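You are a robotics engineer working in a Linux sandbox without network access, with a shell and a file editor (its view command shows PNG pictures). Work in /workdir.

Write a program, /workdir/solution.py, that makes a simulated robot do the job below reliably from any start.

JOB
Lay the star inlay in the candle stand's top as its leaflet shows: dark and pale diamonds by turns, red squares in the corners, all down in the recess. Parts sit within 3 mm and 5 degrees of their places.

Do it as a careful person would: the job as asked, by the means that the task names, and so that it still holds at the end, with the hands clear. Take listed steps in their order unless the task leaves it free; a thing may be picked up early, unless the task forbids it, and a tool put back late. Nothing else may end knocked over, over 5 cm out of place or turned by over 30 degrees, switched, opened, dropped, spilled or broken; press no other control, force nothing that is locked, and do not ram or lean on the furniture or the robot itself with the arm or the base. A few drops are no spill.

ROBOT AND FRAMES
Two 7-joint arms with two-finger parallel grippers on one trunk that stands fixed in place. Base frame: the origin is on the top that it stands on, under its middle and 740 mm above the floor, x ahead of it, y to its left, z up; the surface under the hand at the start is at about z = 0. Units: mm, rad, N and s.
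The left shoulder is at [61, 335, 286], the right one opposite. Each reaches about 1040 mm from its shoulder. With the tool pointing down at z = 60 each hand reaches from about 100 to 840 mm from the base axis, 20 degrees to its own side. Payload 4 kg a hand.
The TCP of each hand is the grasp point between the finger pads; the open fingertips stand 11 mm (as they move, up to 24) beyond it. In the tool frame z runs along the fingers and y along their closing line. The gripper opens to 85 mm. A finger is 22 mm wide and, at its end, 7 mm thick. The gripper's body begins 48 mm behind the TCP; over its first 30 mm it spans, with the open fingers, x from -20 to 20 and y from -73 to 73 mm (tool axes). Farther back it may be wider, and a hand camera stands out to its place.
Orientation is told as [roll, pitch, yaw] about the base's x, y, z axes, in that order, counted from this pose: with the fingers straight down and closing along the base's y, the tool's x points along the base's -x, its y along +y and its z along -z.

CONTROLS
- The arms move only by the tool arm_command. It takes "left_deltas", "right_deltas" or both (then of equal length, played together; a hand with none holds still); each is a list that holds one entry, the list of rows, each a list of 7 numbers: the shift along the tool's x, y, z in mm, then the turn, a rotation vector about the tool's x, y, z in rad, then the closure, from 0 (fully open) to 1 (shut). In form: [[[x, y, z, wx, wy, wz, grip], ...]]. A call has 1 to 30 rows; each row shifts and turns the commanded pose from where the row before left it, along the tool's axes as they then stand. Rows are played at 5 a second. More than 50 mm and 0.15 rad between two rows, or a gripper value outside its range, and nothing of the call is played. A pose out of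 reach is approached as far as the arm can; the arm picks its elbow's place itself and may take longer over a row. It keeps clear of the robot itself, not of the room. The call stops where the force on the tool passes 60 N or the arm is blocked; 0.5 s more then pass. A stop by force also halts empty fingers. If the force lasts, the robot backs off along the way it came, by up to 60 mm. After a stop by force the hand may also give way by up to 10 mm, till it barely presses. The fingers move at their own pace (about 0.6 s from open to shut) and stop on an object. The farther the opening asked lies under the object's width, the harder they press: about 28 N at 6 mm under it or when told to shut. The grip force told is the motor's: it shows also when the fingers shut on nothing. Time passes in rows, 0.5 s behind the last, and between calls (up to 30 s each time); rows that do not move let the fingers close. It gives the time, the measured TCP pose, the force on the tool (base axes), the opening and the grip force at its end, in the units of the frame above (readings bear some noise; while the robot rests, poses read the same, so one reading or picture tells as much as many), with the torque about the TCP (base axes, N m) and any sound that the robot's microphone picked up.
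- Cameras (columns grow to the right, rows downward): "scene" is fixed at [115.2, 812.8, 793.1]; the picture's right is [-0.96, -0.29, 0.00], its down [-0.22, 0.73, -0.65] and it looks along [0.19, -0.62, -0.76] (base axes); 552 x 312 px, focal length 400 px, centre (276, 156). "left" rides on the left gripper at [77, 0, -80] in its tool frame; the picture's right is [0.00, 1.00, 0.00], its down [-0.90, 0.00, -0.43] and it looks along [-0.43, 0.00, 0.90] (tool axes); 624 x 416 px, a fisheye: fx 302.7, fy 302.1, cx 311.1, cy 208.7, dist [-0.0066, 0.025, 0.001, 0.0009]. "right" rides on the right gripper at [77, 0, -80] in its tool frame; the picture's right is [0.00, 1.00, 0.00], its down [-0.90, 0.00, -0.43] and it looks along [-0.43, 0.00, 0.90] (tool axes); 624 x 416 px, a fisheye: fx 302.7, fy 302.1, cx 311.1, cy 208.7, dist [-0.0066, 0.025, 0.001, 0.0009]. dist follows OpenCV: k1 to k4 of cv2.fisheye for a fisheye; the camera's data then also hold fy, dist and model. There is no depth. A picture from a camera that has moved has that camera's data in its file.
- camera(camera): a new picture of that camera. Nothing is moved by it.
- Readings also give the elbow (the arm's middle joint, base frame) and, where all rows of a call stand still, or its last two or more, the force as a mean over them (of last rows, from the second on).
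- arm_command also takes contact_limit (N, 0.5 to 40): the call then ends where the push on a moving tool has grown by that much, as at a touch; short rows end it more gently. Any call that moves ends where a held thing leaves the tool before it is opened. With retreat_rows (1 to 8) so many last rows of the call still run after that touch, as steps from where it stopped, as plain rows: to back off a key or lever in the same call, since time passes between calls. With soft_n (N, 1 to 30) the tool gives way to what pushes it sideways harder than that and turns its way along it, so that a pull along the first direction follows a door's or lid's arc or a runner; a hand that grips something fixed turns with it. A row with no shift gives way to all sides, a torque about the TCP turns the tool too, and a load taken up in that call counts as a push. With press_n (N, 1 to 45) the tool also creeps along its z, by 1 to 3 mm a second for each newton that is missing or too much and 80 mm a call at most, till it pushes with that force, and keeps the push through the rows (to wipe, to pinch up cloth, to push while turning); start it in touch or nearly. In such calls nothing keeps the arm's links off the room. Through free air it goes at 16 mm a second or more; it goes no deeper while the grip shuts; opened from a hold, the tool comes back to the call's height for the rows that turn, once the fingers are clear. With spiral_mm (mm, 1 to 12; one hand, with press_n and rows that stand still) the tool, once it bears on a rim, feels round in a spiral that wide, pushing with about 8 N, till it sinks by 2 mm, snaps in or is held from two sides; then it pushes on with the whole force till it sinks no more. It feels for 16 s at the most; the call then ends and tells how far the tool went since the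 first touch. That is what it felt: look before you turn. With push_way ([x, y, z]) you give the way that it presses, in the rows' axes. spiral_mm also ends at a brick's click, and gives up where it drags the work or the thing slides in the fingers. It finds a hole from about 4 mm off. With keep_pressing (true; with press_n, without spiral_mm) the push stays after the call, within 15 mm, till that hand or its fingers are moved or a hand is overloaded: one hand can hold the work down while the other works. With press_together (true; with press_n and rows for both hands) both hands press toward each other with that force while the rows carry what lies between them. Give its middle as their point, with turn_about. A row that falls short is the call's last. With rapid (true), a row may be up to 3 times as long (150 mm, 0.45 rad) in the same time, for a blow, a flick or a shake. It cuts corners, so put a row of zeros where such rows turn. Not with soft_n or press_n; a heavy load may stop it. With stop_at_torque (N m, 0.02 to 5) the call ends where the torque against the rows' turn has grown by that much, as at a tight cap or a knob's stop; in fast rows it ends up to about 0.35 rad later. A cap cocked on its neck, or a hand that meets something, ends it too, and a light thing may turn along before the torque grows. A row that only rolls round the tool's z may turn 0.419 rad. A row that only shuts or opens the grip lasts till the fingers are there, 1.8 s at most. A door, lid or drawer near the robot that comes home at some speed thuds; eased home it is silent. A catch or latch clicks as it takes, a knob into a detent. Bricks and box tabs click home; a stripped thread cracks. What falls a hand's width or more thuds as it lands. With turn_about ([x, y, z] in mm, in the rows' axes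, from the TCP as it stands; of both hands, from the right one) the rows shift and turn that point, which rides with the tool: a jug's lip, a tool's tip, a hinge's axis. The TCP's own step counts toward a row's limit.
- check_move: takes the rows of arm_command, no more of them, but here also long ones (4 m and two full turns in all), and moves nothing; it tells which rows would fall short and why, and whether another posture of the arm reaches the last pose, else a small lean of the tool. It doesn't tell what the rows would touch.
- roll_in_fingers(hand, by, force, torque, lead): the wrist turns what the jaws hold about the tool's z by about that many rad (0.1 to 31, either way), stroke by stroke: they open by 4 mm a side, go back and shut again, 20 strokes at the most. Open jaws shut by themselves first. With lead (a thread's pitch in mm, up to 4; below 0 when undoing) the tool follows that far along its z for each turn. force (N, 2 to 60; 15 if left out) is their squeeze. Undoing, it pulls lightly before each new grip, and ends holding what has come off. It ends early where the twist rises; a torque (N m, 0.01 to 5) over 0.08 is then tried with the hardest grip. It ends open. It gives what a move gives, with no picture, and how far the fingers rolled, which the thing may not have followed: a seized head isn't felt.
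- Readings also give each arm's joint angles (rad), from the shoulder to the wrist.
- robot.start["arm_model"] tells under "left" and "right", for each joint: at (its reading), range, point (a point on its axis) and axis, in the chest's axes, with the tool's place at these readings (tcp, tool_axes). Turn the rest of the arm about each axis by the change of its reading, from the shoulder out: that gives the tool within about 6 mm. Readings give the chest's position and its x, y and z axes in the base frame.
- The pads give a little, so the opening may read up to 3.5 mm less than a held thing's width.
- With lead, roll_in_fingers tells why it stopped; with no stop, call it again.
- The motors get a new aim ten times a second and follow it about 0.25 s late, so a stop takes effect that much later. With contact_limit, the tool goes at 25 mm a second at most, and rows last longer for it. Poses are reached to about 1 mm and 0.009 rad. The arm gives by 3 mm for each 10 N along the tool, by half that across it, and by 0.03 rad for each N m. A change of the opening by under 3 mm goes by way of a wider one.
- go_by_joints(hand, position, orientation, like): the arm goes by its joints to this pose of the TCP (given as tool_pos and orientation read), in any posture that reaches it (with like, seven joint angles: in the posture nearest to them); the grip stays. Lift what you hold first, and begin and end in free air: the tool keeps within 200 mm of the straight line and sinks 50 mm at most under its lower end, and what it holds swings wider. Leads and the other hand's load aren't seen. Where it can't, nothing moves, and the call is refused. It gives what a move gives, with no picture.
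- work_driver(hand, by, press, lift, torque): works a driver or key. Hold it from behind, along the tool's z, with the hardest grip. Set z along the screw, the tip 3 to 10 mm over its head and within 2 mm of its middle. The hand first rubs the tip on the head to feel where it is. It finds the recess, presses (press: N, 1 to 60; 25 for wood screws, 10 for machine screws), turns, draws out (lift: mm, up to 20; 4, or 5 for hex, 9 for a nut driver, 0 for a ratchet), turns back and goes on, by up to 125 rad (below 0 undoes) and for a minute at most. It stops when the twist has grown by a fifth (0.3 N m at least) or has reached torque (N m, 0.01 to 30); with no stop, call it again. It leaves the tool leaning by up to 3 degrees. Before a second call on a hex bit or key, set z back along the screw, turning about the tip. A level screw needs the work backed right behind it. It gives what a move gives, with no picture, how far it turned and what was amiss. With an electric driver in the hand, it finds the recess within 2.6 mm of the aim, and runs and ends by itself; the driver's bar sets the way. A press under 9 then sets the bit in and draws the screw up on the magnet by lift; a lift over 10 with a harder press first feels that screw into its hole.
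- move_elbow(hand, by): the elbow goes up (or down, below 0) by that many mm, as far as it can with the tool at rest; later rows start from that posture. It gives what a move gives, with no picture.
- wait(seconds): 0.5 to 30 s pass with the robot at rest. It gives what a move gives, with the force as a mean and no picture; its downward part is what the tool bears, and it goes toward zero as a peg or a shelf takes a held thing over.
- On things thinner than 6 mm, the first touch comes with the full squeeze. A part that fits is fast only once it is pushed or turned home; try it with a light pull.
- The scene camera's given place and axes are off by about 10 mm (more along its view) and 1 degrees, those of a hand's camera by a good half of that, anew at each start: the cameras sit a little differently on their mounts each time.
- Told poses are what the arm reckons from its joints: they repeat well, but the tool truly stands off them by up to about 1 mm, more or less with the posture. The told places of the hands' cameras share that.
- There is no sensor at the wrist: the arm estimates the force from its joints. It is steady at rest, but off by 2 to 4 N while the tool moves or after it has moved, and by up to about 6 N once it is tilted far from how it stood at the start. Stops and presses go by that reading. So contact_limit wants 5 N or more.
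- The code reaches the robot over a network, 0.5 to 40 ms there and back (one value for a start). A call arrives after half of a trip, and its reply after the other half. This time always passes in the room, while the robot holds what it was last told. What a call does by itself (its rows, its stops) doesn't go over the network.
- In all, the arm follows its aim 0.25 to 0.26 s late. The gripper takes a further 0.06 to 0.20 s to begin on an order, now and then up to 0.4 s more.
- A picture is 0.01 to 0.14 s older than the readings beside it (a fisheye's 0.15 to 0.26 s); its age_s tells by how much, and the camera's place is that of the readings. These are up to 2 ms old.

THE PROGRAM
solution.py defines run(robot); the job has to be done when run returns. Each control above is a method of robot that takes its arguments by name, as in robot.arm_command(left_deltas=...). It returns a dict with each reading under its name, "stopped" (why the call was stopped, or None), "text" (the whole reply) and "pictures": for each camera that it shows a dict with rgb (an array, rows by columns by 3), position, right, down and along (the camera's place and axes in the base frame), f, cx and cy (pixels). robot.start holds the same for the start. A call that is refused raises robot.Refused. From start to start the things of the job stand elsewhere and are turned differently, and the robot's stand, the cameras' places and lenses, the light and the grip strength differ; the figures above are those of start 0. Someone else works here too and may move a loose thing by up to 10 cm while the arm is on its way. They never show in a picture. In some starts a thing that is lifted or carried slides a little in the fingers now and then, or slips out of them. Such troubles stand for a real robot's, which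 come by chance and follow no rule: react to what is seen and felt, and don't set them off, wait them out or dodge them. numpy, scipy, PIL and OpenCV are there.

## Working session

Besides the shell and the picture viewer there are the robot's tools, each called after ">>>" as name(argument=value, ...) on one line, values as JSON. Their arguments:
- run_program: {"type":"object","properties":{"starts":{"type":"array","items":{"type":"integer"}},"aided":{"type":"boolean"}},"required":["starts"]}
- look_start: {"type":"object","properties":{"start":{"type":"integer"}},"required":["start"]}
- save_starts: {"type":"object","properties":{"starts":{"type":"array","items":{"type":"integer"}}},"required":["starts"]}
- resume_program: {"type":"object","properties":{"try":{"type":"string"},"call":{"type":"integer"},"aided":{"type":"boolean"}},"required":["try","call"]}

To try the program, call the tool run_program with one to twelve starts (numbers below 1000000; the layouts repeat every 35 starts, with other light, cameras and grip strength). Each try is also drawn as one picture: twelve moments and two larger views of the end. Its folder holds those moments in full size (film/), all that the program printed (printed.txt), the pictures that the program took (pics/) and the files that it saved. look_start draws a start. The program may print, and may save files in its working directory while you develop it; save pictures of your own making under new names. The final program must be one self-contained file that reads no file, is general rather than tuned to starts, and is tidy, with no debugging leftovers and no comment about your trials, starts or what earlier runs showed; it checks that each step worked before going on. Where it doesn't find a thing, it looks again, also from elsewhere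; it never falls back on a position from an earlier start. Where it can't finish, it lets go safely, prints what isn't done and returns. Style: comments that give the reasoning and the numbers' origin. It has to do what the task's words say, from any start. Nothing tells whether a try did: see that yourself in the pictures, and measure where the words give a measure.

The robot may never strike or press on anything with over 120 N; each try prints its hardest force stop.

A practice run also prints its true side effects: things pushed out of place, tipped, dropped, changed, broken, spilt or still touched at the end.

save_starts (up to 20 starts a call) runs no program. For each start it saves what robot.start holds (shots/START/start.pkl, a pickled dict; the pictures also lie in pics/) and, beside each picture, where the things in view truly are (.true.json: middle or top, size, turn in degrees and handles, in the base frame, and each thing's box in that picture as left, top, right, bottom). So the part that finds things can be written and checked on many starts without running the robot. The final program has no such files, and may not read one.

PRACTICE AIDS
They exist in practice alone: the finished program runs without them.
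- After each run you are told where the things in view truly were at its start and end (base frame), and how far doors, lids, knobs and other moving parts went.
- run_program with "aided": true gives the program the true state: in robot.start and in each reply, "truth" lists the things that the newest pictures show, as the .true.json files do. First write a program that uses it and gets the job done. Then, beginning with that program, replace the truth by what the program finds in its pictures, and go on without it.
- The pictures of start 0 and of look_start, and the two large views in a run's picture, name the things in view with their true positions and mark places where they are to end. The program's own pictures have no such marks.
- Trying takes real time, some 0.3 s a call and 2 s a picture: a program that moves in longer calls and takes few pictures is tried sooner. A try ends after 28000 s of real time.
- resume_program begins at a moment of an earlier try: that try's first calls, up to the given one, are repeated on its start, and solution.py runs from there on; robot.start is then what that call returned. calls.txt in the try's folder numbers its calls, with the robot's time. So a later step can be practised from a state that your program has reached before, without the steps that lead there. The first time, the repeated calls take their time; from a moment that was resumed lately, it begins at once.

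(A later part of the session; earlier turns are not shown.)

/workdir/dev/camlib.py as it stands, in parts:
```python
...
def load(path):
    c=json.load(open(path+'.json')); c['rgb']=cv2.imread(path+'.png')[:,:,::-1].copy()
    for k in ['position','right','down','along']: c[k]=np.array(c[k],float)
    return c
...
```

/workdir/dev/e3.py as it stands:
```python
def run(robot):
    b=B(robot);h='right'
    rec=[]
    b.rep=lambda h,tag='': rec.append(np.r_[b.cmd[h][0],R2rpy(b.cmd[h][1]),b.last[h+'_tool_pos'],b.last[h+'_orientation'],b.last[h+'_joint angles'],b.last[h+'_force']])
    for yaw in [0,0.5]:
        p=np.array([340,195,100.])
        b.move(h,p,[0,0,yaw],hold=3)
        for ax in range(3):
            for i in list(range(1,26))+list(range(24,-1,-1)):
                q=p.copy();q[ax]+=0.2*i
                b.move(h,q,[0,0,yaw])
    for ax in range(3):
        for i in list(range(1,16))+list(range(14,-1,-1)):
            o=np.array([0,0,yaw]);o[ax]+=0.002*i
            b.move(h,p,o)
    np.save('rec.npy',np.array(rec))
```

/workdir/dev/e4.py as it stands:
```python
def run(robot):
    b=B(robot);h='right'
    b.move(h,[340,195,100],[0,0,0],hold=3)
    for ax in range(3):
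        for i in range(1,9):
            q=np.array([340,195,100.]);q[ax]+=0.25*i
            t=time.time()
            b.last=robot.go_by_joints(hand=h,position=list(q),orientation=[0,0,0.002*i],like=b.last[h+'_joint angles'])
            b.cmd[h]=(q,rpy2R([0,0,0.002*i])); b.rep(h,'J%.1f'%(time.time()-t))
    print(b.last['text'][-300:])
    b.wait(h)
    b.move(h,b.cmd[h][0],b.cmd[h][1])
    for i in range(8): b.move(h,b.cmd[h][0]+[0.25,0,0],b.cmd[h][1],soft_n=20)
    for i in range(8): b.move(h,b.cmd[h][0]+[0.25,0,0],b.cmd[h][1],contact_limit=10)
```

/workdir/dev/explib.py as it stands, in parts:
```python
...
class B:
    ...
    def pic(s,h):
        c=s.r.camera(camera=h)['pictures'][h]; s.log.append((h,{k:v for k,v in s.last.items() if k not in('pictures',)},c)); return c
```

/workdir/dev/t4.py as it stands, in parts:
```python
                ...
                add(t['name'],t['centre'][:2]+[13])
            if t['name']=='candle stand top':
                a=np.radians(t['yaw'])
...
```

```bash
mkdir -p /workdir/dev/src; cd /workdir/dev/src
cat > a_geometry.py <<'E'
import itertools

import cv2
import numpy as np
from scipy import ndimage, optimize
from scipy.spatial.transform import Rotation

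# --------------------------------------------------------------------------------------
# Geometry. Lengths are in mm, angles in rad, poses are 4 x 4 matrices.
# --------------------------------------------------------------------------------------

UP = np.array([0.0, 0.0, 1.0])
TOOL_DOWN = np.diag([-1.0, 1.0, -1.0])      # the tool's axes at roll = pitch = yaw = 0


def pose(place=(0, 0, 0), axes=None):
    T = np.eye(4)
    T[:3, 3] = place
    if axes is not None:
        T[:3, :3] = axes
    return T


def turn(vector):
    return Rotation.from_rotvec(vector).as_matrix()


def flat_pose(x, y, z, yaw):
    return pose((x, y, z), turn(yaw * UP))


def inverse(T):
    return pose(-T[:3, :3].T @ T[:3, 3], T[:3, :3].T)


def carry(T, points):
    return np.asarray(points, float) @ T[:3, :3].T + T[:3, 3]


def raised(T, by):
    return pose(by * UP) @ T


def nudged(T, step):
    """T shifted by step[:3] and turned by step[3:], both in its own axes."""
    return T @ pose(step[:3], turn(step[3:]))


def step_between(A, B):
    """The step that nudges A into B."""
    D = inverse(A) @ B
    return np.r_[D[:3, 3], Rotation.from_matrix(D[:3, :3]).as_rotvec()]


def yaw_of(T):
    return np.arctan2(T[1, 0], T[0, 0])


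def tilt_of(T):
    return np.arccos(np.clip(T[2, 2], -1, 1))


def wrap(angle, period=2 * np.pi):
    return (angle + period / 2) % period - period / 2


def length(vectors):
    return np.linalg.norm(vectors, axis=-1)


def unit(vectors):
    return vectors / (length(vectors)[..., None] + 1e-12)


def fourfold(points):
    """The points and their copies after one, two and three quarter turns."""
    z = np.array([complex(*p) for p in points])
    z = np.concatenate([z * 1j ** k for k in range(4)])
    return np.c_[z.real, z.imag]


class Prism:
    """An upright convex prism. Its frame lies in the middle of its top face."""

    def __init__(self, corners, height, period=2 * np.pi):
        self.corners = np.array(corners, float)             # counter-clockwise
        self.height = height
        self.period = period                                # the turn that maps it on itself
        sides = unit(np.roll(self.corners, -1, 0) - self.corners)
        self.normals = np.c_[sides[:, 1], -sides[:, 0]]
        self.offsets = (self.normals * self.corners).sum(1)

    def outside(self, points):
        """How far points (own frame) lie outside the outline, seen from above."""
        return (np.asarray(points)[..., :2] @ self.normals.T - self.offsets).max(-1)

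    def outline(self, count, margin=0.0, z=0.0):
        """count points on each side, and the outward normals there."""
        return outline_points(self.corners, count, margin, z)

    def vertices(self):
        flat = np.c_[self.corners, np.zeros(len(self.corners))]
        return np.vstack([flat, flat - self.height * UP])

    def hides(self, T, eye, points, grow=0.0):
        """Which points the prism, standing at T, hides from the eye."""
        back = inverse(T)
        eye, points = carry(back, eye), carry(back, points)
        planes = np.vstack([np.c_[self.normals, np.zeros(len(self.normals))], UP, -UP])
        room = np.r_[self.offsets, 0, self.height] + grow - planes @ eye
        rate = (points - eye) @ planes.T
        rate[np.abs(rate) < 1e-9] = 1e-9
        t = room / rate
        enters = np.where(rate < 0, t, 0).max(1)
        leaves = np.where(rate > 0, t, 1).min(1)
        return enters < np.minimum(leaves, 1)


def outline_points(corners, count, margin=0.0, z=0.0):
    ends = np.roll(corners, -1, 0)
    t = np.linspace(margin, 1 - margin, count)[None, :, None]
    points = (corners[:, None] * (1 - t) + ends[:, None] * t).reshape(-1, 2)
    sides = unit(ends - corners)
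    normals = np.repeat(np.c_[sides[:, 1], -sides[:, 0], 0 * sides[:, 0]], count, 0)
    return np.c_[points, np.full(len(points), z)], normals


def block(x, y, height):
    """A box with these half widths."""
    return Prism([(x, -y), (x, y), (-x, y), (-x, -y)], height)


# The work, as measured in the hand cameras and by touch. The star is drawn on a grid of
# 45-degree rhombi; each part is cut a little under its cell, the recess a little over.
GRID = 42.0
PART_PLAY = 0.3
WALL_PLAY = 0.5
THICKNESS = 13.0
RECESS_DEPTH = 5.0
RIM_HEIGHT = 24.0                           # above the bench: the top lies on a 3 mm pad
HALF_DIAGONAL = GRID / np.sqrt(2)
EIGHTH = np.pi / 8

SQUARE_WIDTH = GRID - 2 * PART_PLAY
DIAMOND_WIDTH = HALF_DIAGONAL - 2 * PART_PLAY           # across two parallel sides
TIP, WAIST = DIAMOND_WIDTH / 2 / np.sin(EIGHTH), DIAMOND_WIDTH / 2 / np.cos(EIGHTH)
SQUARE = Prism(fourfold([(SQUARE_WIDTH / 2, SQUARE_WIDTH / 2)]), THICKNESS, np.pi / 2)
DIAMOND = Prism([(TIP, 0), (0, WAIST), (-TIP, 0), (0, -WAIST)], THICKNESS, np.pi)
SHAPE = {"red": SQUARE, "dark": DIAMOND, "pale": DIAMOND}
WIDTH = {"red": SQUARE_WIDTH, "dark": DIAMOND_WIDTH, "pale": DIAMOND_WIDTH}
NAME = {"red": "red square", "dark": "dark diamond", "pale": "pale diamond"}

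TOP = Prism(fourfold([(115, 85), (85, 115)]), 21.0, np.pi / 2)
WALL = GRID + HALF_DIAGONAL + WALL_PLAY
SHOULDER = HALF_DIAGONAL + WALL_PLAY * (1 - np.sqrt(2))
RECESS = fourfold([(GRID + WALL_PLAY * np.sqrt(2), 0), (WALL, SHOULDER), (WALL, WALL),
                   (SHOULDER, WALL)])
LAID = THICKNESS - RECESS_DEPTH             # how far a laid part stands over the rim


def inside_recess(points):
    """How far points (the top's frame) lie inside the recess's wall."""
    x, y = np.abs(points[..., 0]), np.abs(points[..., 1])
    return np.minimum(WALL - np.maximum(x, y), (RECESS[0, 0] - np.abs(x - y)) / np.sqrt(2))
E
cat > b_vision.py <<'E'


# --------------------------------------------------------------------------------------
# Seeing
# --------------------------------------------------------------------------------------

# A tone is (log green, log red/green, log blue/green) less the same of the bench's green
# top, which takes out each camera's brightness and colour cast. Each surface has its mean
# tone and the spread that covers its grain, its side faces and the arms' shadows.
TONES = {"bench": ((-0.15, 0.0, 0.0), (0.65, 0.075, 0.09)),
         "pad": ((-0.75, 0.11, 0.15), (0.45, 0.13, 0.12)),
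         "rim": ((0.15, 0.43, -0.58), (0.6, 0.15, 0.23)),
         "red": ((-0.65, 0.98, -0.2), (0.8, 0.33, 0.3)),
         "dark": ((-0.75, 0.4, -0.12), (0.52, 0.17, 0.2)),
         "pale": ((0.5, 0.16, -0.05), (0.5, 0.085, 0.11))}


def tone_of(rgb):
    logs = np.log(np.maximum(rgb, 0) + 4)
    return np.stack([logs[..., 1], logs[..., 0] - logs[..., 1], logs[..., 2] - logs[..., 1]], -1)


def likeness(tone, surface):
    """Near 1 within the surface's spread, falling to 0 soon beyond it."""
    mean, spread = TONES[surface]
    return 1 / (1 + (((tone - np.float32(mean)) / np.float32(spread)) ** 2).sum(-1) ** 3)


def fingertip(opening):
    """How far the fingertips stand beyond the TCP. They swing on 57 mm links, and that
    arc joins the told 24 mm (shut) and 11 mm (open)."""
    return -32.85 + np.sqrt(57.15 ** 2 - (opening / 2 - 5.87) ** 2)


def hand_blocks(opening):
    """The hand as its own camera sees it: pads, their holders, links and body."""
    tip = fingertip(opening)
    blocks = [(block(22, 75, 60), pose((0, 0, -42)))]
    for side in (-1, 1):
        y = side * opening / 2
        blocks += [(block(11, 3.5, 40), pose((0, y + side * 3.5, tip))),
                   (block(12, 8, 40), pose((0, y + side * 8, tip - 9))),
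                   (block(15, 20, 40), pose((0, y + side * 20, tip - 36))),
                   (block(21, 36, 40), pose((0, side * (opening / 5 + 30), tip - 44)))]
    return blocks


class Lens:
    """A camera's optics and its place on its mount; calibration corrects both."""

    def __init__(self, picture, mount):
        self.told = np.array([picture["f"], picture.get("fy", picture["f"]),
                              picture["cx"], picture["cy"]])
        self.dist = picture.get("dist")
        self.told_mount = mount
        self.bench_tone = np.float32([4.7, -0.11, -0.1])    # grey-green, till it is seen
        self.correct(np.zeros(10))

    def correct(self, change):
        """change: the mount's step, then focal scale, centre shift and extra distortion."""
        self.change = np.array(change)
        self.mount = nudged(self.told_mount, self.change[:6])
        self.focal = self.told[:2] * (1 + self.change[6])
        self.centre = self.told[2:] + self.change[7:9]

    def pixels(self, points):
        """Where points, given in the camera's axes, fall in the picture."""
        if self.dist is None:
            scale = 1 / np.maximum(points[..., 2], 1e-3)
        else:
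            radius = np.hypot(points[..., 0], points[..., 1]) + 1e-9
            angle = np.arctan2(radius, points[..., 2])
            k, a = self.dist, angle * angle
            bend = k[0] + self.change[9] + a * (k[1] + a * (k[2] + a * k[3]))
            scale = angle * (1 + a * bend) / radius
        return points[..., :2] * scale[..., None] * self.focal + self.centre


def told_camera_pose(picture):
    axes = np.array([picture["right"], picture["down"], picture["along"]], float).T
    return pose(picture["position"], Rotation.from_matrix(axes).as_matrix())


class View:
    """One picture, with the pose of the tool that carried the camera."""

    def __init__(self, picture, lens, opening=None):
        self.lens = lens
        self.tool = told_camera_pose(picture) @ inverse(lens.told_mount)
        self.rgb = np.asarray(picture["rgb"], np.float32)
        self.size = np.array(self.rgb.shape[1::-1])
        self.hand = [] if opening is None else [(shape, self.tool @ T)
                                                for shape, T in hand_blocks(opening)]
        # The bench is the only large green thing, so the greenish pixels' median is its tone.
        tone = tone_of(cv2.GaussianBlur(self.rgb, (0, 0), 1.0))
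        green = (tone[..., 1] + tone[..., 2] < -0.12) & (tone[..., 1] < 0.02) & (tone[..., 0] > 4)
        if green.mean() > 0.05:
            lens.bench_tone = np.median(tone[green], 0)
        self.bench_tone = lens.bench_tone
        self.tone = tone - self.bench_tone

    @property
    def camera(self):
        return self.tool @ self.lens.mount

    def project(self, points):
        return self.lens.pixels(carry(inverse(self.camera), points))

    def in_frame(self, pixels, border=4):
        # The fisheye's image circle ends about 335 px from the centre.
        return (((pixels >= border) & (pixels <= self.size - 1 - border)).all(-1)
                & (length(pixels - self.size / 2) < 325))

    def sees(self, points, others=()):
        seen = self.in_frame(self.project(points))
        for shape, T in self.hand + list(others):
            seen &= ~shape.hides(T, self.camera[:3, 3], points, grow=1.0)
        return seen

    def covered(self, bodies):
        """The mask of the pixels that these prisms cover."""
        mask = np.zeros(self.rgb.shape[:2], np.uint8)
        for shape, T in bodies:
            lower, upper = (carry(T, shape.outline(8, z=z)[0]) for z in (-shape.height, 0))
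            local = carry(inverse(self.camera), np.vstack([lower, (lower + upper) / 2, upper]))
            local = local[local[:, 2] > 0.25 * length(local)]
            if len(local) > 2:
                hull = cv2.convexHull(np.int32(np.round(self.lens.pixels(local))))
                cv2.fillConvexPoly(mask, hull, 1)
        return mask > 0

    def sample(self, image, pixels):
        grid = np.float32(pixels).reshape(len(pixels), -1, 2)
        values = cv2.remap(image, grid[..., 0], grid[..., 1], cv2.INTER_LINEAR)
        return values.reshape(pixels.shape[:-1] + image.shape[2:])


class Edges:
    """Points on a body's edges (own frame), with the direction in which its colour ends."""

    def __init__(self, surface, points, normals):
        self.surface, self.points, self.normals = surface, points, normals

    def where(self, keep):
        return Edges(self.surface, self.points[keep], self.normals[keep])


def part_edges(view, kind, T, others):
    """A part's visible edges: those of its top, and the lower ones of the sides in view."""
    upper, normals = SHAPE[kind].outline(6, 0.14)
    lower = upper - THICKNESS * UP
    facing = ((carry(inverse(T), view.camera[:3, 3]) - upper) * normals).sum(1) > 0
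    # A side that shows as a sliver blurs its two edges into one; neither is used then.
    _, across = edge_pixels(view, Edges(kind, upper, normals), T)
    wide = np.abs(((view.project(carry(T, lower)) - view.project(carry(T, upper))) * across).sum(1)) > 3
    edges = Edges(kind, np.vstack([upper[~facing | wide], lower[facing & wide]]),
                  np.vstack([normals[~facing | wide], normals[facing & wide]]))
    return edges.where(view.sees(carry(T, edges.points), others))


def top_edges(view, T, others):
    """The visible edges of the top's face: the recess's rim and the outer outline."""
    inner, outer = outline_points(RECESS, 5, 0.14), TOP.outline(9, 0.08)
    # Where an outer side is in view, it is the same wood and shows no clear edge.
    away = ((carry(inverse(T), view.camera[:3, 3]) - outer[0]) * outer[1]).sum(1) < 0
    edges = Edges("rim", np.vstack([inner[0], outer[0][away]]),
                  np.vstack([-inner[1], outer[1][away]]))
    return edges.where(view.sees(carry(T, edges.points), others))


def edge_pixels(view, edges, T):
    """The edge points in the picture, and the unit normals of their edges there."""
    at = view.project(carry(T, edges.points))
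    along = unit(view.project(carry(T, edges.points + np.cross(UP, edges.normals))) - at)
    across = np.c_[along[:, 1], -along[:, 0]]
    outward = view.project(carry(T, edges.points + edges.normals)) - at
    return at, across * np.sign((across * outward).sum(1))[:, None]


PROFILE_STEP = 0.5                          # px between the samples across an edge


def edge_strengths(view, edges, at, across, reach):
    """For offsets across each edge: the colour gradient, where the body's colour lies
    just inside it. Seven samples along the edge average the grain away."""
    pad = 8
    count = int(reach / PROFILE_STEP) + pad
    offsets = PROFILE_STEP * np.arange(-count, count + 1)
    along = np.c_[-across[:, 1], across[:, 0]]
    pixels = (at[:, None, None] + across[:, None, None] * offsets[:, None, None]
              + along[:, None, None] * np.linspace(-3, 3, 7)[:, None])
    profile = view.sample(view.rgb, pixels).mean(2)
    slope = length(ndimage.gaussian_filter1d(profile, 1.5, axis=1, order=1)) / PROFILE_STEP
    inside = likeness(tone_of(profile) - view.bench_tone, edges.surface)
    inside = np.maximum(np.roll(inside, 3, 1), np.roll(inside, 5, 1))
    return offsets[pad:-pad], slope[:, pad:-pad], inside[:, pad:-pad]


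def find_edges(view, edges, T, reach):
    """The nearest clear edge to each predicted one, to a fraction of a pixel, and its weight."""
    at, across = edge_pixels(view, edges, T)
    offsets, slope, inside = edge_strengths(view, edges, at, across, reach + PROFILE_STEP)
    left, middle, right = slope[:, :-2], slope[:, 1:-1], slope[:, 2:]
    clear = inside[:, 1:-1] * middle / (middle + 8) * ((middle >= left) & (middle > right))
    best = (clear * np.exp(-(offsets[1:-1] / reach) ** 2)).argmax(1)
    pick = np.arange(len(at)), best
    bend = np.minimum(left[pick] - 2 * middle[pick] + right[pick], -1e-6)
    offset = offsets[best + 1] + PROFILE_STEP * np.clip((left[pick] - right[pick]) / (2 * bend), -1, 1)
    return at + across * offset[:, None], across, np.where(clear[pick] > 0.15, clear[pick], 0)


def edge_jacobian(view, edges, T, across):
    """How far each edge moves across itself (px) for a unit nudge of the body."""
    at = view.project(carry(T, edges.points))
    sizes = np.array([0.1, 0.1, 0.1, 1e-3, 1e-3, 1e-3])
    moved = [view.project(carry(nudged(T, step), edges.points)) for step in np.diag(sizes)]
    return ((np.array(moved) - at) * across).sum(-1).T / sizes


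def search_pose(view, edges, T, shift, swing):
    """The best of a grid of flat nudges, so that the fit starts on the right edges."""
    at, across = edge_pixels(view, edges, T)
    J = edge_jacobian(view, edges, T, across)[:, [0, 1, 5]]
    spans = np.array([shift, shift, swing])
    counts = np.minimum(np.ceil(np.abs(J).max(0) * spans / 1.2), 12).astype(int)
    steps = np.array(list(itertools.product(
        *[np.linspace(-s, s, 2 * n + 1) for s, n in zip(spans, counts)])))
    moves = J @ steps.T
    offsets, slope, inside = edge_strengths(view, edges, at, across, np.abs(moves).max() + 1)
    strength = ndimage.gaussian_filter1d(inside * slope ** 2 / (slope ** 2 + 15 ** 2), 1.5, axis=1)
    index = np.round((moves - offsets[0]) / PROFILE_STEP).astype(int)
    score = np.take_along_axis(strength, index, 1).mean(0) - 0.01 * ((steps / spans) ** 2).sum(1)
    x, y, yaw = steps[score.argmax()]
    return T @ flat_pose(x, y, 0, yaw)


EDGE_NOISE = 0.8            # px; generous, as the errors along one edge are not independent


class Fit:
    """A fitted pose, its standard deviations and the share of its edges that agree."""

    def __init__(self, T, spread=np.full(6, np.inf), support=0.0, count=0):
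        self.T, self.spread, self.support, self.count = T, spread, support, count

    def good(self, support=0.6, within=1.0):
        return self.support >= support and self.count >= 8 and self.spread[:2].max() < within


def fit_pose(view, edges_at, guess, doubt, shift=0.0, swing=0.0):
    """Fits a body to its edges in the picture. doubt holds the guess's six standard
    deviations; shift and swing are the reach of a first coarse search."""
    T, prior = guess, np.diag(1 / np.array(doubt) ** 2)
    edges = edges_at(T)
    if shift and len(edges.points) >= 6:
        T = search_pose(view, edges, T, shift, swing)
    for reach in (4.0, 3.0, 2.0, 1.5):
        edges = edges_at(T)
        if len(edges.points) < 6:
            return Fit(guess)
        found, across, clear = find_edges(view, edges, T, reach)
        J = edge_jacobian(view, edges, T, across)
        for _ in range(4):
            miss = ((found - view.project(carry(T, edges.points))) * across).sum(1)
            weight = clear / (1 + (miss / (0.4 * reach)) ** 2) / EDGE_NOISE ** 2
            normal = J.T @ (J * weight[:, None]) + prior
            T = nudged(T, np.linalg.solve(
                normal, J.T @ (weight * miss) - prior @ step_between(guess, T)))
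    agree = (clear > 0) & (np.abs(miss) < 1.0)
    return Fit(T, np.sqrt(np.diag(np.linalg.inv(normal))), agree.mean(), agree.sum())


def fit_part(view, kind, guess, doubt, others=(), shift=0.0, swing=0.0):
    return fit_pose(view, lambda T: part_edges(view, kind, T, others), guess, doubt, shift, swing)


def fit_top(view, guess, doubt, others=(), shift=0.0, swing=0.0):
    return fit_pose(view, lambda T: top_edges(view, T, others), guess, doubt, shift, swing)


class Plan:
    """A picture redrawn as seen from straight above, for a given height of each place."""

    def __init__(self, view, middle, half, cell, height):
        steps = cell * np.arange(-int(half / cell), int(half / cell) + 1)
        xy = np.stack(np.meshgrid(middle[0] + steps, middle[1] + steps, indexing="ij"), -1)
        self.cell = cell
        self.points = np.dstack([xy, np.broadcast_to(height(xy), xy.shape[:2])])
        pixels = view.project(self.points)
        hand = view.sample(np.float32(view.covered(view.hand)), pixels) > 0
        self.seen = np.float32(view.in_frame(pixels, 1) & ~hand)
        self.tone = view.sample(view.tone, pixels)

    def map_of(self, surface):
        return likeness(self.tone, surface) * self.seen

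    def stencil(self, radius, yaw):
        """The cells within a radius, in the frame of a body that is turned by yaw."""
        steps = self.cell * np.arange(-int(radius / self.cell), int(radius / self.cell) + 1)
        return np.stack(np.meshgrid(steps, steps, indexing="ij"), -1) @ turn(yaw * UP)[:2, :2]

    @staticmethod
    def mean(values, stencil):
        return cv2.filter2D(values, -1, np.float32(stencil / stencil.sum()),
                            borderType=cv2.BORDER_CONSTANT)


def spot_top(view):
    """A score and a rough pose for the top: its ring of yellow wood, with bench or pad
    round it (the leaflet's drawings of it have paper round them)."""
    plan = Plan(view, (300, 200), 700, 5.0, lambda xy: RIM_HEIGHT)
    rim, ground = plan.map_of("rim"), plan.map_of("bench") + plan.map_of("pad")
    best = 0.0, None
    for yaw in np.radians(np.arange(-45, 45, 3.0)):
        cells = plan.stencil(175, yaw)
        out, sunk = TOP.outside(cells), inside_recess(cells)
        score = ((plan.mean(rim, (out < 0) & (sunk < 0)) - 0.6 * plan.mean(rim, sunk > 0)
                  - plan.mean(rim, (out > 0) & (out < 25)))
                 * np.minimum(1, 2.5 * plan.mean(ground, (out > 10) & (out < 30))))
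        at = np.unravel_index(score.argmax(), score.shape)
        if score[at] > best[0]:
            best = score[at], flat_pose(*plan.points[at], yaw)
    return best


def spot_parts(view, top, kinds, least=0.55):
    """Rough poses of parts: patches of a part's colour and outline, on the top or with
    bench round them. The plan is drawn at half a part's height over whatever it lies on."""
    def on_top(xy):
        return TOP.outside((xy - top[:2, 3]) @ top[:2, :2]) < 0

    eye = view.camera[:3, 3]
    # Beyond 55 degrees from straight down the sides blur the outline too much.
    plan = Plan(view, eye, min(1.45 * eye[2], 520), 2.0,
                lambda xy: THICKNESS / 2 + RIM_HEIGHT * on_top(xy))
    ground = np.minimum(1, plan.map_of("bench") + plan.map_of("pad") + on_top(plan.points[..., :2]))
    spots = []
    for kind in kinds:
        shape, colour = SHAPE[kind], plan.map_of(kind)
        yaws = np.arange(0, shape.period, np.pi / 24)
        scores = []
        for yaw in yaws:
            out = shape.outside(plan.stencil(52, yaw))
            scores.append(plan.mean(colour, out < -1) - plan.mean(colour, (out > 3) & (out < 9)))
        radius = length(plan.stencil(52, 0))
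        score = np.max(scores, 0) * (plan.mean(ground, (radius > 36) & (radius < 50)) > 0.45)
        peaks = (score > least) & (score == ndimage.maximum_filter(score, 13))
        for i, j in zip(*np.nonzero(peaks)):
            yaw = yaws[np.argmax([s[i, j] for s in scores])]
            spots.append((kind, flat_pose(*(plan.points[i, j] + THICKNESS / 2 * UP), yaw)))
    return spots
E
cd ..; cat > lib.py <<'E'
import glob,os,json,pickle,sys,time
_d=os.path.dirname(os.path.abspath(__file__))
for _f in sorted(glob.glob(_d+'/src/*.py')):
    exec(compile(open(_f).read(),_f,'exec'))
np.set_printoptions(suppress=True,linewidth=200,precision=2)
KIND={'walnut diamond':'dark','holly diamond':'pale','padauk square':'red'}
def truth(s):
    th={}
    for c in ['scene','left','right']:
        for t in json.load(open(f'{_d}/../shots/{s}/pics/000_{c}.true.json'))['things']: th[(t['name'],tuple(t['centre']))]=t
    th=list(th.values())
    top=[flat_pose(*t['centre'][:2],24,np.radians(t['yaw'])) for t in th if t['name']=='candle stand top'][0]
    return top,[(KIND[t['name']],flat_pose(*t['centre'][:2],13,np.radians(t['yaw']))) for t in th if t['name'] in KIND],th
def start(s): return pickle.load(open(f'{_d}/../shots/{s}/start.pkl','rb'))
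def rd(st,h): return pose(st[h+'_tool_pos'],Rotation.from_euler('xyz',st[h+'_orientation']).as_matrix()@TOOL_DOWN)
def start_views(s):
    st=start(s);out={}
    for h in ['left','right']:
        p=st['pictures'][h];out[h]=View(p,Lens(p,inverse(rd(st,h))@told_camera_pose(p)),85)
    p=st['pictures']['scene'];out['scene']=View(p,Lens(p,np.eye(4)))
    return out
def draw(view,bodies=(),edges=(),sc=2,im=None):
    if im is None: im=cv2.resize(view.rgb.astype(np.uint8),None,fx=sc,fy=sc,interpolation=cv2.INTER_CUBIC)
    f=lambda u:np.int32(((u+.5)*sc-.5)*16)
    for shape,T,col in bodies:
        c=shape if isinstance(shape,np.ndarray) else shape.corners
        cv2.polylines(im,[f(view.project(carry(T,outline_points(c,8)[0])))],True,col,1,cv2.LINE_AA,4)
    for e,T in edges:
        if not len(e.points): continue
        at,ac=edge_pixels(view,e,T);fo,_,cl=find_edges(view,e,T,2)
        for a,b,c in zip(at,fo,cl):
            ok=c>0 and length(a-b)<1
            cv2.circle(im,tuple(f(a)),20,(0,255,0) if ok else (255,0,255),-1,cv2.LINE_AA,4)
            if not ok and c>0: cv2.line(im,tuple(f(a)),tuple(f(b)),(255,0,255),1,cv2.LINE_AA,4)
    return im
def save(ims,name='a',cols=2):
    h=max(i.shape[0] for i in ims);w=max(i.shape[1] for i in ims);rows=-(-len(ims)//cols)
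    M=np.zeros((rows*h,cols*w,3),np.uint8)
    for k,i in enumerate(ims): M[k//cols*h:k//cols*h+i.shape[0],k%cols*w:k%cols*w+i.shape[1]]=i if i.ndim==3 else i[...,None]
    cv2.imwrite(f'{_d}/../view/{name}.png',M[:,:,::-1])
E
cat > t5.py <<'E'
from lib import *
for s in range(40):
    top,parts,_=truth(s);V=start_views(s);line='%2d '%s
    for h,v in V.items():
        t=time.time();sc,T=spot_top(v);t=time.time()-t
        if T is None: line+=f'| {h[0]} none ';continue
        line+='| %s %.2f d%4.0f a%3.0f '%(h[0],sc,length(T[:2,3]-top[:2,3]),np.degrees(wrap(yaw_of(T)-yaw_of(top),np.pi/2)))
        if h=='scene': continue
        t=time.time();sp=spot_parts(v,top,SHAPE);t=time.time()-t
        vis=[(k,P) for k,P in parts if v.sees(carry(P,SHAPE[k].vertices())).all() and length(P[:2,3]-v.camera[:2,3])<1.3*v.camera[2,3]]
        ok=0;fp=[]
        got=[]
        for k,P in sp:
            f=fit_part(v,k,P,[8,8,3,.02,.02,.2],shift=5,swing=.12)
            d=min(length(f.T[:2,3]-Q[:2,3]) for kk,Q in parts if kk==k)
            if f.good(0.5,3):
                if d<20: got.append((k,f.T))
                else: fp.append((k,f.T[:2,3],f.support))
        miss=[(k,P[:2,3]) for k,P in vis if not any(kk==k and length(P[:2,3]-Q[:2,3])<20 for kk,Q in got)]
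        line+=f' sp{len(sp)} got{len(got)} miss{miss} fp{fp} '
    print(line)
print(t)
E
python3 t5.py
```

```text
 0 | l 0.47 d  10 a  0  sp3 got2 miss[] fp[] | r 0.91 d   0 a  0  sp10 got9 miss[('pale', array([309., 510.]))] fp[] | s 0.87 d  20 a  0 
 1 | l 0.77 d   6 a  0  sp5 got4 miss[('dark', array([365., 397.])), ('pale', array([355.,  21.])), ('red', array([474.,  -8.]))] fp[] | r 0.62 d   6 a  0  sp10 got10 miss[] fp[] | s 0.79 d  12 a  0 
 2 | l 0.77 d   5 a  0  sp5 got4 miss[('dark', array([348., 413.])), ('pale', array([304.,  20.]))] fp[] | r 0.82 d  11 a  0  sp10 got7 miss[('dark', array([348., 413.]))] fp[] | s 0.84 d  27 a  0 
 3 | l 0.46 d   5 a  1  sp5 got3 miss[('dark', array([306., 327.])), ('pale', array([309., -44.])), ('red', array([398., -29.]))] fp[] | r 0.42 d  14 a  1  sp9 got9 miss[] fp[] | s 0.45 d  36 a  1 
 4 | l 0.00 d  10 a  0  sp0 got0 miss[('dark', array([116., 724.])), ('pale', array([123., 569.])), ('dark', array([365., 694.])), ('pale', array([334., 764.])), ('dark', array([114., 426.])), ('red', array([488., 757.])), ('red', array([464., 689.]))] fp[] | r 0.80 d   0 a  0  sp4 got4 miss[] fp[] | s 0.76 d  14 a  0 
 5 | l 0.70 d  19 a  1  sp12 got8 miss[('pale', array([286., 234.])), ('dark', array([387., 264.]))] fp[('red', array([438.76, 234.07]), np.float64(0.6944444444444444)), ('red', array([444.59, 338.8 ]), np.float64(1.0)), ('dark', array([378.63, 284.34]), np.float64(0.75))] | r 0.50 d  28 a  1  sp5 got5 miss[] fp[] | s 0.87 d  22 a  1 
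 6 | l 0.84 d   4 a -3  sp6 got5 miss[('dark', array([342., 394.])), ('pale', array([369.,  16.]))] fp[] | r 0.82 d   4 a -3  sp10 got7 miss[('red', array([468., 421.]))] fp[] | s 0.74 d  18 a -3 
 7 | l 0.32 d   4 a  2  sp10 got10 miss[] fp[] | r 0.60 d  13 a  2  sp5 got5 miss[] fp[] | s 0.87 d  18 a  2 
 8 | l 0.69 d   4 a  3  sp10 got9 miss[('dark', array([432., 196.]))] fp[] | r 0.24 d  30 a  3  sp4 got4 miss[] fp[] | s 0.85 d   8 a  3 
 9 | l 0.77 d   6 a  1  sp11 got10 miss[] fp[] | r 0.27 d   6 a  1  sp5 got5 miss[] fp[] | s 0.80 d  41 a  1 
10 | l 0.75 d   2 a  4  sp4 got4 miss[('dark', array([303., 376.])), ('pale', array([332.,  27.]))] fp[] | r 0.53 d   5 a  4  sp10 got8 miss[('red', array([442., 380.]))] fp[] | s 0.78 d   2 a  4 
11 | l 0.56 d   4 a -3  sp7 got4 miss[('red', array([432., -96.]))] fp[] | r 0.80 d   7 a -3  sp12 got9 miss[('dark', array([272., 421.])), ('pale', array([362., 410.])), ('red', array([527., 381.]))] fp[] | s 0.83 d  19 a -3 
12 | l 0.72 d  10 a  0  sp10 got7 miss[('pale', array([268., 266.])), ('dark', array([364., 220.]))] fp[] | r 0.43 d  16 a  0  sp6 got5 miss[] fp[] | s 0.88 d   5 a  0 
13 | l 0.59 d  14 a  0  sp10 got9 miss[('pale', array([263., 236.]))] fp[('pale', array([249.  , 221.62]), np.float64(0.75))] | r 0.81 d   7 a  0  sp5 got5 miss[] fp[] | s 0.86 d  14 a  0 
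14 | l 0.79 d   7 a  0  sp8 got4 miss[('dark', array([278., 331.])), ('pale', array([179., -64.])), ('dark', array([ 362., -125.])), ('pale', array([277., -50.])), ('red', array([391., -38.]))] fp[] | r 0.77 d   5 a  0  sp9 got8 miss[('pale', array([291., 458.]))] fp[] | s 0.83 d  29 a  0 
15 | l 0.40 d   5 a  0  sp6 got5 miss[] fp[] | r 0.48 d  11 a  0  sp5 got5 miss[] fp[] | s 0.86 d  16 a  0 
16 | l 0.38 d   4 a  3  sp4 got4 miss[] fp[] | r 0.65 d  13 a  3  sp11 got11 miss[] fp[] | s 0.48 d  21 a  3 
17 | l 0.81 d   5 a  0  sp12 got12 miss[] fp[] | r 0.22 d  21 a  0  sp3 got3 miss[('pale', array([212., 289.])), ('pale', array([253., 368.]))] fp[] | s 0.84 d  36 a  0 
18 | l 0.80 d  11 a  0  sp6 got4 miss[('dark', array([327., 365.]))] fp[] | r 0.81 d  10 a  0  sp11 got10 miss[] fp[] | s 0.87 d  22 a  0 
19 | l 0.84 d  11 a  0  sp7 got4 miss[('dark', array([380., 379.])), ('dark', array([258.,  11.])), ('dark', array([331., -32.])), ('red', array([438., -46.]))] fp[] | r 0.85 d   5 a  0  sp10 got6 miss[('pale', array([284., 468.])), ('dark', array([258.,  11.])), ('red', array([425., 475.])), ('red', array([460., 413.]))] fp[] | s 0.87 d  14 a  0 
20 | l 0.54 d  16 a  0  sp4 got2 miss[('dark', array([336., 348.])), ('pale', array([296., -43.])), ('red', array([379., -45.]))] fp[] | r 0.75 d  10 a  0  sp8 got7 miss[] fp[] | s 0.86 d   7 a  0 
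21 | l 0.77 d   9 a -1  sp12 got10 miss[('dark', array([337., 224.]))] fp[] | r 0.19 d   6 a -4  sp4 got4 miss[] fp[] | s 0.64 d  27 a  5 
22 | l 0.89 d  10 a  0  sp5 got3 miss[('dark', array([344., 369.])), ('pale', array([372.,  23.])), ('red', array([461.,  10.]))] fp[] | r 0.89 d   3 a  0  sp11 got10 miss[] fp[] | s 0.70 d  74 a  0 
23 | l 0.84 d  14 a  0  sp7 got4 miss[('pale', array([366.,  -2.]))] fp[('red', array([441.07, -54.59]), np.float64(1.0))] | r 0.87 d   7 a  0  sp10 got7 miss[('pale', array([353., 486.])), ('dark', array([253.,  -7.])), ('red', array([430., 416.]))] fp[] | s 0.81 d  18 a  0 
24 | l 0.79 d   5 a  0  sp5 got4 miss[('dark', array([367., 390.])), ('red', array([463., -16.]))] fp[] | r 0.89 d   7 a  0  sp10 got8 miss[('pale', array([361., 475.])), ('red', array([514., 475.]))] fp[] | s 0.89 d  16 a  0 
25 | l 0.48 d  16 a  0  sp7 got6 miss[('pale', array([425., 836.]))] fp[] | r 0.30 d  16 a  0  sp5 got5 miss[] fp[] | s 0.32 d  30 a  0 
26 | l 0.86 d   0 a  0  sp7 got6 miss[('pale', array([304.,  24.]))] fp[] | r 0.91 d   5 a  0  sp9 got6 miss[('red', array([468., 375.]))] fp[] | s 0.85 d   5 a  0 
27 | l 0.74 d  15 a -1  sp6 got4 miss[('dark', array([325., 328.])), ('red', array([372., -92.]))] fp[] | r 0.73 d   1 a -1  sp9 got9 miss[] fp[] | s 0.89 d  15 a -1 
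28 | l 0.86 d  11 a  0  sp7 got6 miss[('dark', array([332., 374.])), ('pale', array([256., -57.]))] fp[] | r 0.89 d   5 a  0  sp9 got9 miss[] fp[] | s 0.78 d  10 a  0 
29 | l 0.83 d  10 a  0  sp6 got5 miss[('dark', array([369., 361.]))] fp[] | r 0.91 d   6 a  0  sp10 got8 miss[('pale', array([344., 476.])), ('red', array([449., 462.]))] fp[] | s 0.68 d  24 a  0 
30 | l 0.42 d  13 a -2  sp8 got6 miss[('red', array([369., 200.]))] fp[] | r 0.47 d   2 a -2  sp5 got5 miss[] fp[] | s 0.72 d  24 a -2 
31 | l 0.78 d   3 a -2  sp10 got7 miss[('dark', array([ 34., 432.]))] fp[] | r 0.63 d  18 a -2  sp5 got5 miss[] fp[] | s 0.78 d  23 a -2 
32 | l 0.70 d   5 a  0  sp11 got9 miss[('dark', array([277., 282.]))] fp[] | r 0.39 d  30 a  0  sp4 got4 miss[('pale', array([200., 363.]))] fp[] | s 0.52 d  25 a  0 
33 | l 0.89 d   5 a  0  sp7 got6 miss[] fp[] | r 0.72 d   0 a  0  sp3 got3 miss[('dark', array([287., 174.]))] fp[] | s 0.82 d  15 a  0 
34 | l 0.69 d  14 a  2  sp10 got9 miss[] fp[] | r 0.50 d  21 a  2  sp5 got5 miss[] fp[] | s 0.82 d  24 a  2 
35 | l 0.64 d  22 a  0  sp4 got3 miss[('dark', array([325., 421.]))] fp[] | r 0.84 d   5 a  0  sp10 got9 miss[] fp[] | s 0.84 d   5 a  0 
36 | l 0.79 d   1 a  0  sp8 got7 miss[('dark', array([263., -59.])), ('red', array([474.,  -8.])), ('red', array([399., -44.]))] fp[] | r 0.63 d   8 a  0  sp10 got9 miss[('pale', array([390., 479.]))] fp[] | s 0.81 d  17 a  0 
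37 | l 0.86 d   0 a  0  sp5 got4 miss[('dark', array([348., 413.])), ('pale', array([304.,  20.]))] fp[] | r 0.92 d  11 a  0  sp10 got7 miss[('dark', array([233., 450.])), ('dark', array([348., 413.])), ('pale', array([411., 496.]))] fp[] | s 0.85 d  43 a  0 
38 | l 0.27 d  13 a  1  sp4 got3 miss[('red', array([400., 344.])), ('red', array([398., -29.]))] fp[] | r 0.43 d  11 a -2  sp9 got7 miss[('pale', array([347., 436.])), ('red', array([487., 418.]))] fp[] | s 0.81 d  22 a  1 
39 | l 0.59 d  10 a  0  sp10 got6 miss[('dark', array([114., 426.]))] fp[] | r 0.47 d  11 a  0  sp4 got4 miss[] fp[] | s 0.74 d  35 a  0 
0.37700533866882324
```

```bash
cd /workdir; ls; ls dev dev/src runs view | head -150; cat dev/src/a_geometry.py
```

```text
dev
pics
runs
shots
solution.py
start0
view
dev:
camlib.py
e1.py
e2.py
e3.py
e4.py
e5.py
explib.py
lib.py
mont.py
plot.py
src
summ.py
summ2.py
t1.py
t2.py
t3.py
t4.py
t5.py

dev/src:
a_geometry.py
b_vision.py

runs:
003_start0
004_start0
005_start0
006_start0
007_start0

view:
a.png
b.png
import itertools

import cv2
import numpy as np
from scipy import ndimage, optimize
from scipy.spatial.transform import Rotation

# --------------------------------------------------------------------------------------
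# Geometry. Lengths are in mm, angles in rad, poses are 4 x 4 matrices.
# --------------------------------------------------------------------------------------

UP = np.array([0.0, 0.0, 1.0])
TOOL_DOWN = np.diag([-1.0, 1.0, -1.0])      # the tool's axes at roll = pitch = yaw = 0


def pose(place=(0, 0, 0), axes=None):
    T = np.eye(4)
    T[:3, 3] = place
    if axes is not None:
        T[:3, :3] = axes
    return T


def turn(vector):
    return Rotation.from_rotvec(vector).as_matrix()


def flat_pose(x, y, z, yaw):
    return pose((x, y, z), turn(yaw * UP))


def inverse(T):
    return pose(-T[:3, :3].T @ T[:3, 3], T[:3, :3].T)


def carry(T, points):
    return np.asarray(points, float) @ T[:3, :3].T + T[:3, 3]


def raised(T, by):
    return pose(by * UP) @ T


def nudged(T, step):
    """T shifted by step[:3] and turned by step[3:], both in its own axes."""
    return T @ pose(step[:3], turn(step[3:]))


def step_between(A, B):
    """The step that nudges A into B."""
    D = inverse(A) @ B
    return np.r_[D[:3, 3], Rotation.from_matrix(D[:3, :3]).as_rotvec()]


def yaw_of(T):
    return np.arctan2(T[1, 0], T[0, 0])


def tilt_of(T):
    return np.arccos(np.clip(T[2, 2], -1, 1))


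def wrap(angle, period=2 * np.pi):
    return (angle + period / 2) % period - period / 2


def length(vectors):
    return np.linalg.norm(vectors, axis=-1)


def unit(vectors):
    return vectors / (length(vectors)[..., None] + 1e-12)


def fourfold(points):
    """The points and their copies after one, two and three quarter turns."""
    z = np.array([complex(*p) for p in points])
    z = np.concatenate([z * 1j ** k for k in range(4)])
    return np.c_[z.real, z.imag]


class Prism:
    """An upright convex prism. Its frame lies in the middle of its top face."""

    def __init__(self, corners, height, period=2 * np.pi):
        self.corners = np.array(corners, float)             # counter-clockwise
        self.height = height
        self.period = period                                # the turn that maps it on itself
        sides = unit(np.roll(self.corners, -1, 0) - self.corners)
        self.normals = np.c_[sides[:, 1], -sides[:, 0]]
        self.offsets = (self.normals * self.corners).sum(1)

    def outside(self, points):
        """How far points (own frame) lie outside the outline, seen from above."""
        return (np.asarray(points)[..., :2] @ self.normals.T - self.offsets).max(-1)

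    def outline(self, count, margin=0.0, z=0.0):
        """count points on each side, and the outward normals there."""
        return outline_points(self.corners, count, margin, z)

    def vertices(self):
        flat = np.c_[self.corners, np.zeros(len(self.corners))]
        return np.vstack([flat, flat - self.height * UP])

    def hides(self, T, eye, points, grow=0.0):
        """Which points the prism, standing at T, hides from the eye."""
        back = inverse(T)
        eye, points = carry(back, eye), carry(back, points)
        planes = np.vstack([np.c_[self.normals, np.zeros(len(self.normals))], UP, -UP])
        room = np.r_[self.offsets, 0, self.height] + grow - planes @ eye
        rate = (points - eye) @ planes.T
        rate[np.abs(rate) < 1e-9] = 1e-9
        t = room / rate
        enters = np.where(rate < 0, t, 0).max(1)
        leaves = np.where(rate > 0, t, 1).min(1)
        return enters < np.minimum(leaves, 1)


def outline_points(corners, count, margin=0.0, z=0.0):
    ends = np.roll(corners, -1, 0)
    t = np.linspace(margin, 1 - margin, count)[None, :, None]
    points = (corners[:, None] * (1 - t) + ends[:, None] * t).reshape(-1, 2)
    sides = unit(ends - corners)
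    normals = np.repeat(np.c_[sides[:, 1], -sides[:, 0], 0 * sides[:, 0]], count, 0)
    return np.c_[points, np.full(len(points), z)], normals


def block(x, y, height):
    """A box with these half widths."""
    return Prism([(x, -y), (x, y), (-x, y), (-x, -y)], height)


# The work, as measured in the hand cameras and by touch. The star is drawn on a grid of
# 45-degree rhombi; each part is cut a little under its cell, the recess a little over.
GRID = 42.0
PART_PLAY = 0.3
WALL_PLAY = 0.5
THICKNESS = 13.0
RECESS_DEPTH = 5.0
RIM_HEIGHT = 24.0                           # above the bench: the top lies on a 3 mm pad
HALF_DIAGONAL = GRID / np.sqrt(2)
EIGHTH = np.pi / 8

SQUARE_WIDTH = GRID - 2 * PART_PLAY
DIAMOND_WIDTH = HALF_DIAGONAL - 2 * PART_PLAY           # across two parallel sides
TIP, WAIST = DIAMOND_WIDTH / 2 / np.sin(EIGHTH), DIAMOND_WIDTH / 2 / np.cos(EIGHTH)
SQUARE = Prism(fourfold([(SQUARE_WIDTH / 2, SQUARE_WIDTH / 2)]), THICKNESS, np.pi / 2)
DIAMOND = Prism([(TIP, 0), (0, WAIST), (-TIP, 0), (0, -WAIST)], THICKNESS, np.pi)
SHAPE = {"red": SQUARE, "dark": DIAMOND, "pale": DIAMOND}
WIDTH = {"red": SQUARE_WIDTH, "dark": DIAMOND_WIDTH, "pale": DIAMOND_WIDTH}
NAME = {"red": "red square", "dark": "dark diamond", "pale": "pale diamond"}

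TOP = Prism(fourfold([(115, 85), (85, 115)]), 21.0, np.pi / 2)
WALL = GRID + HALF_DIAGONAL + WALL_PLAY
SHOULDER = HALF_DIAGONAL + WALL_PLAY * (1 - np.sqrt(2))
RECESS = fourfold([(GRID + WALL_PLAY * np.sqrt(2), 0), (WALL, SHOULDER), (WALL, WALL),
                   (SHOULDER, WALL)])
LAID = THICKNESS - RECESS_DEPTH             # how far a laid part stands over the rim


def inside_recess(points):
    """How far points (the top's frame) lie inside the recess's wall."""
    x, y = np.abs(points[..., 0]), np.abs(points[..., 1])
    return np.minimum(WALL - np.maximum(x, y), (RECESS[0, 0] - np.abs(x - y)) / np.sqrt(2))
```

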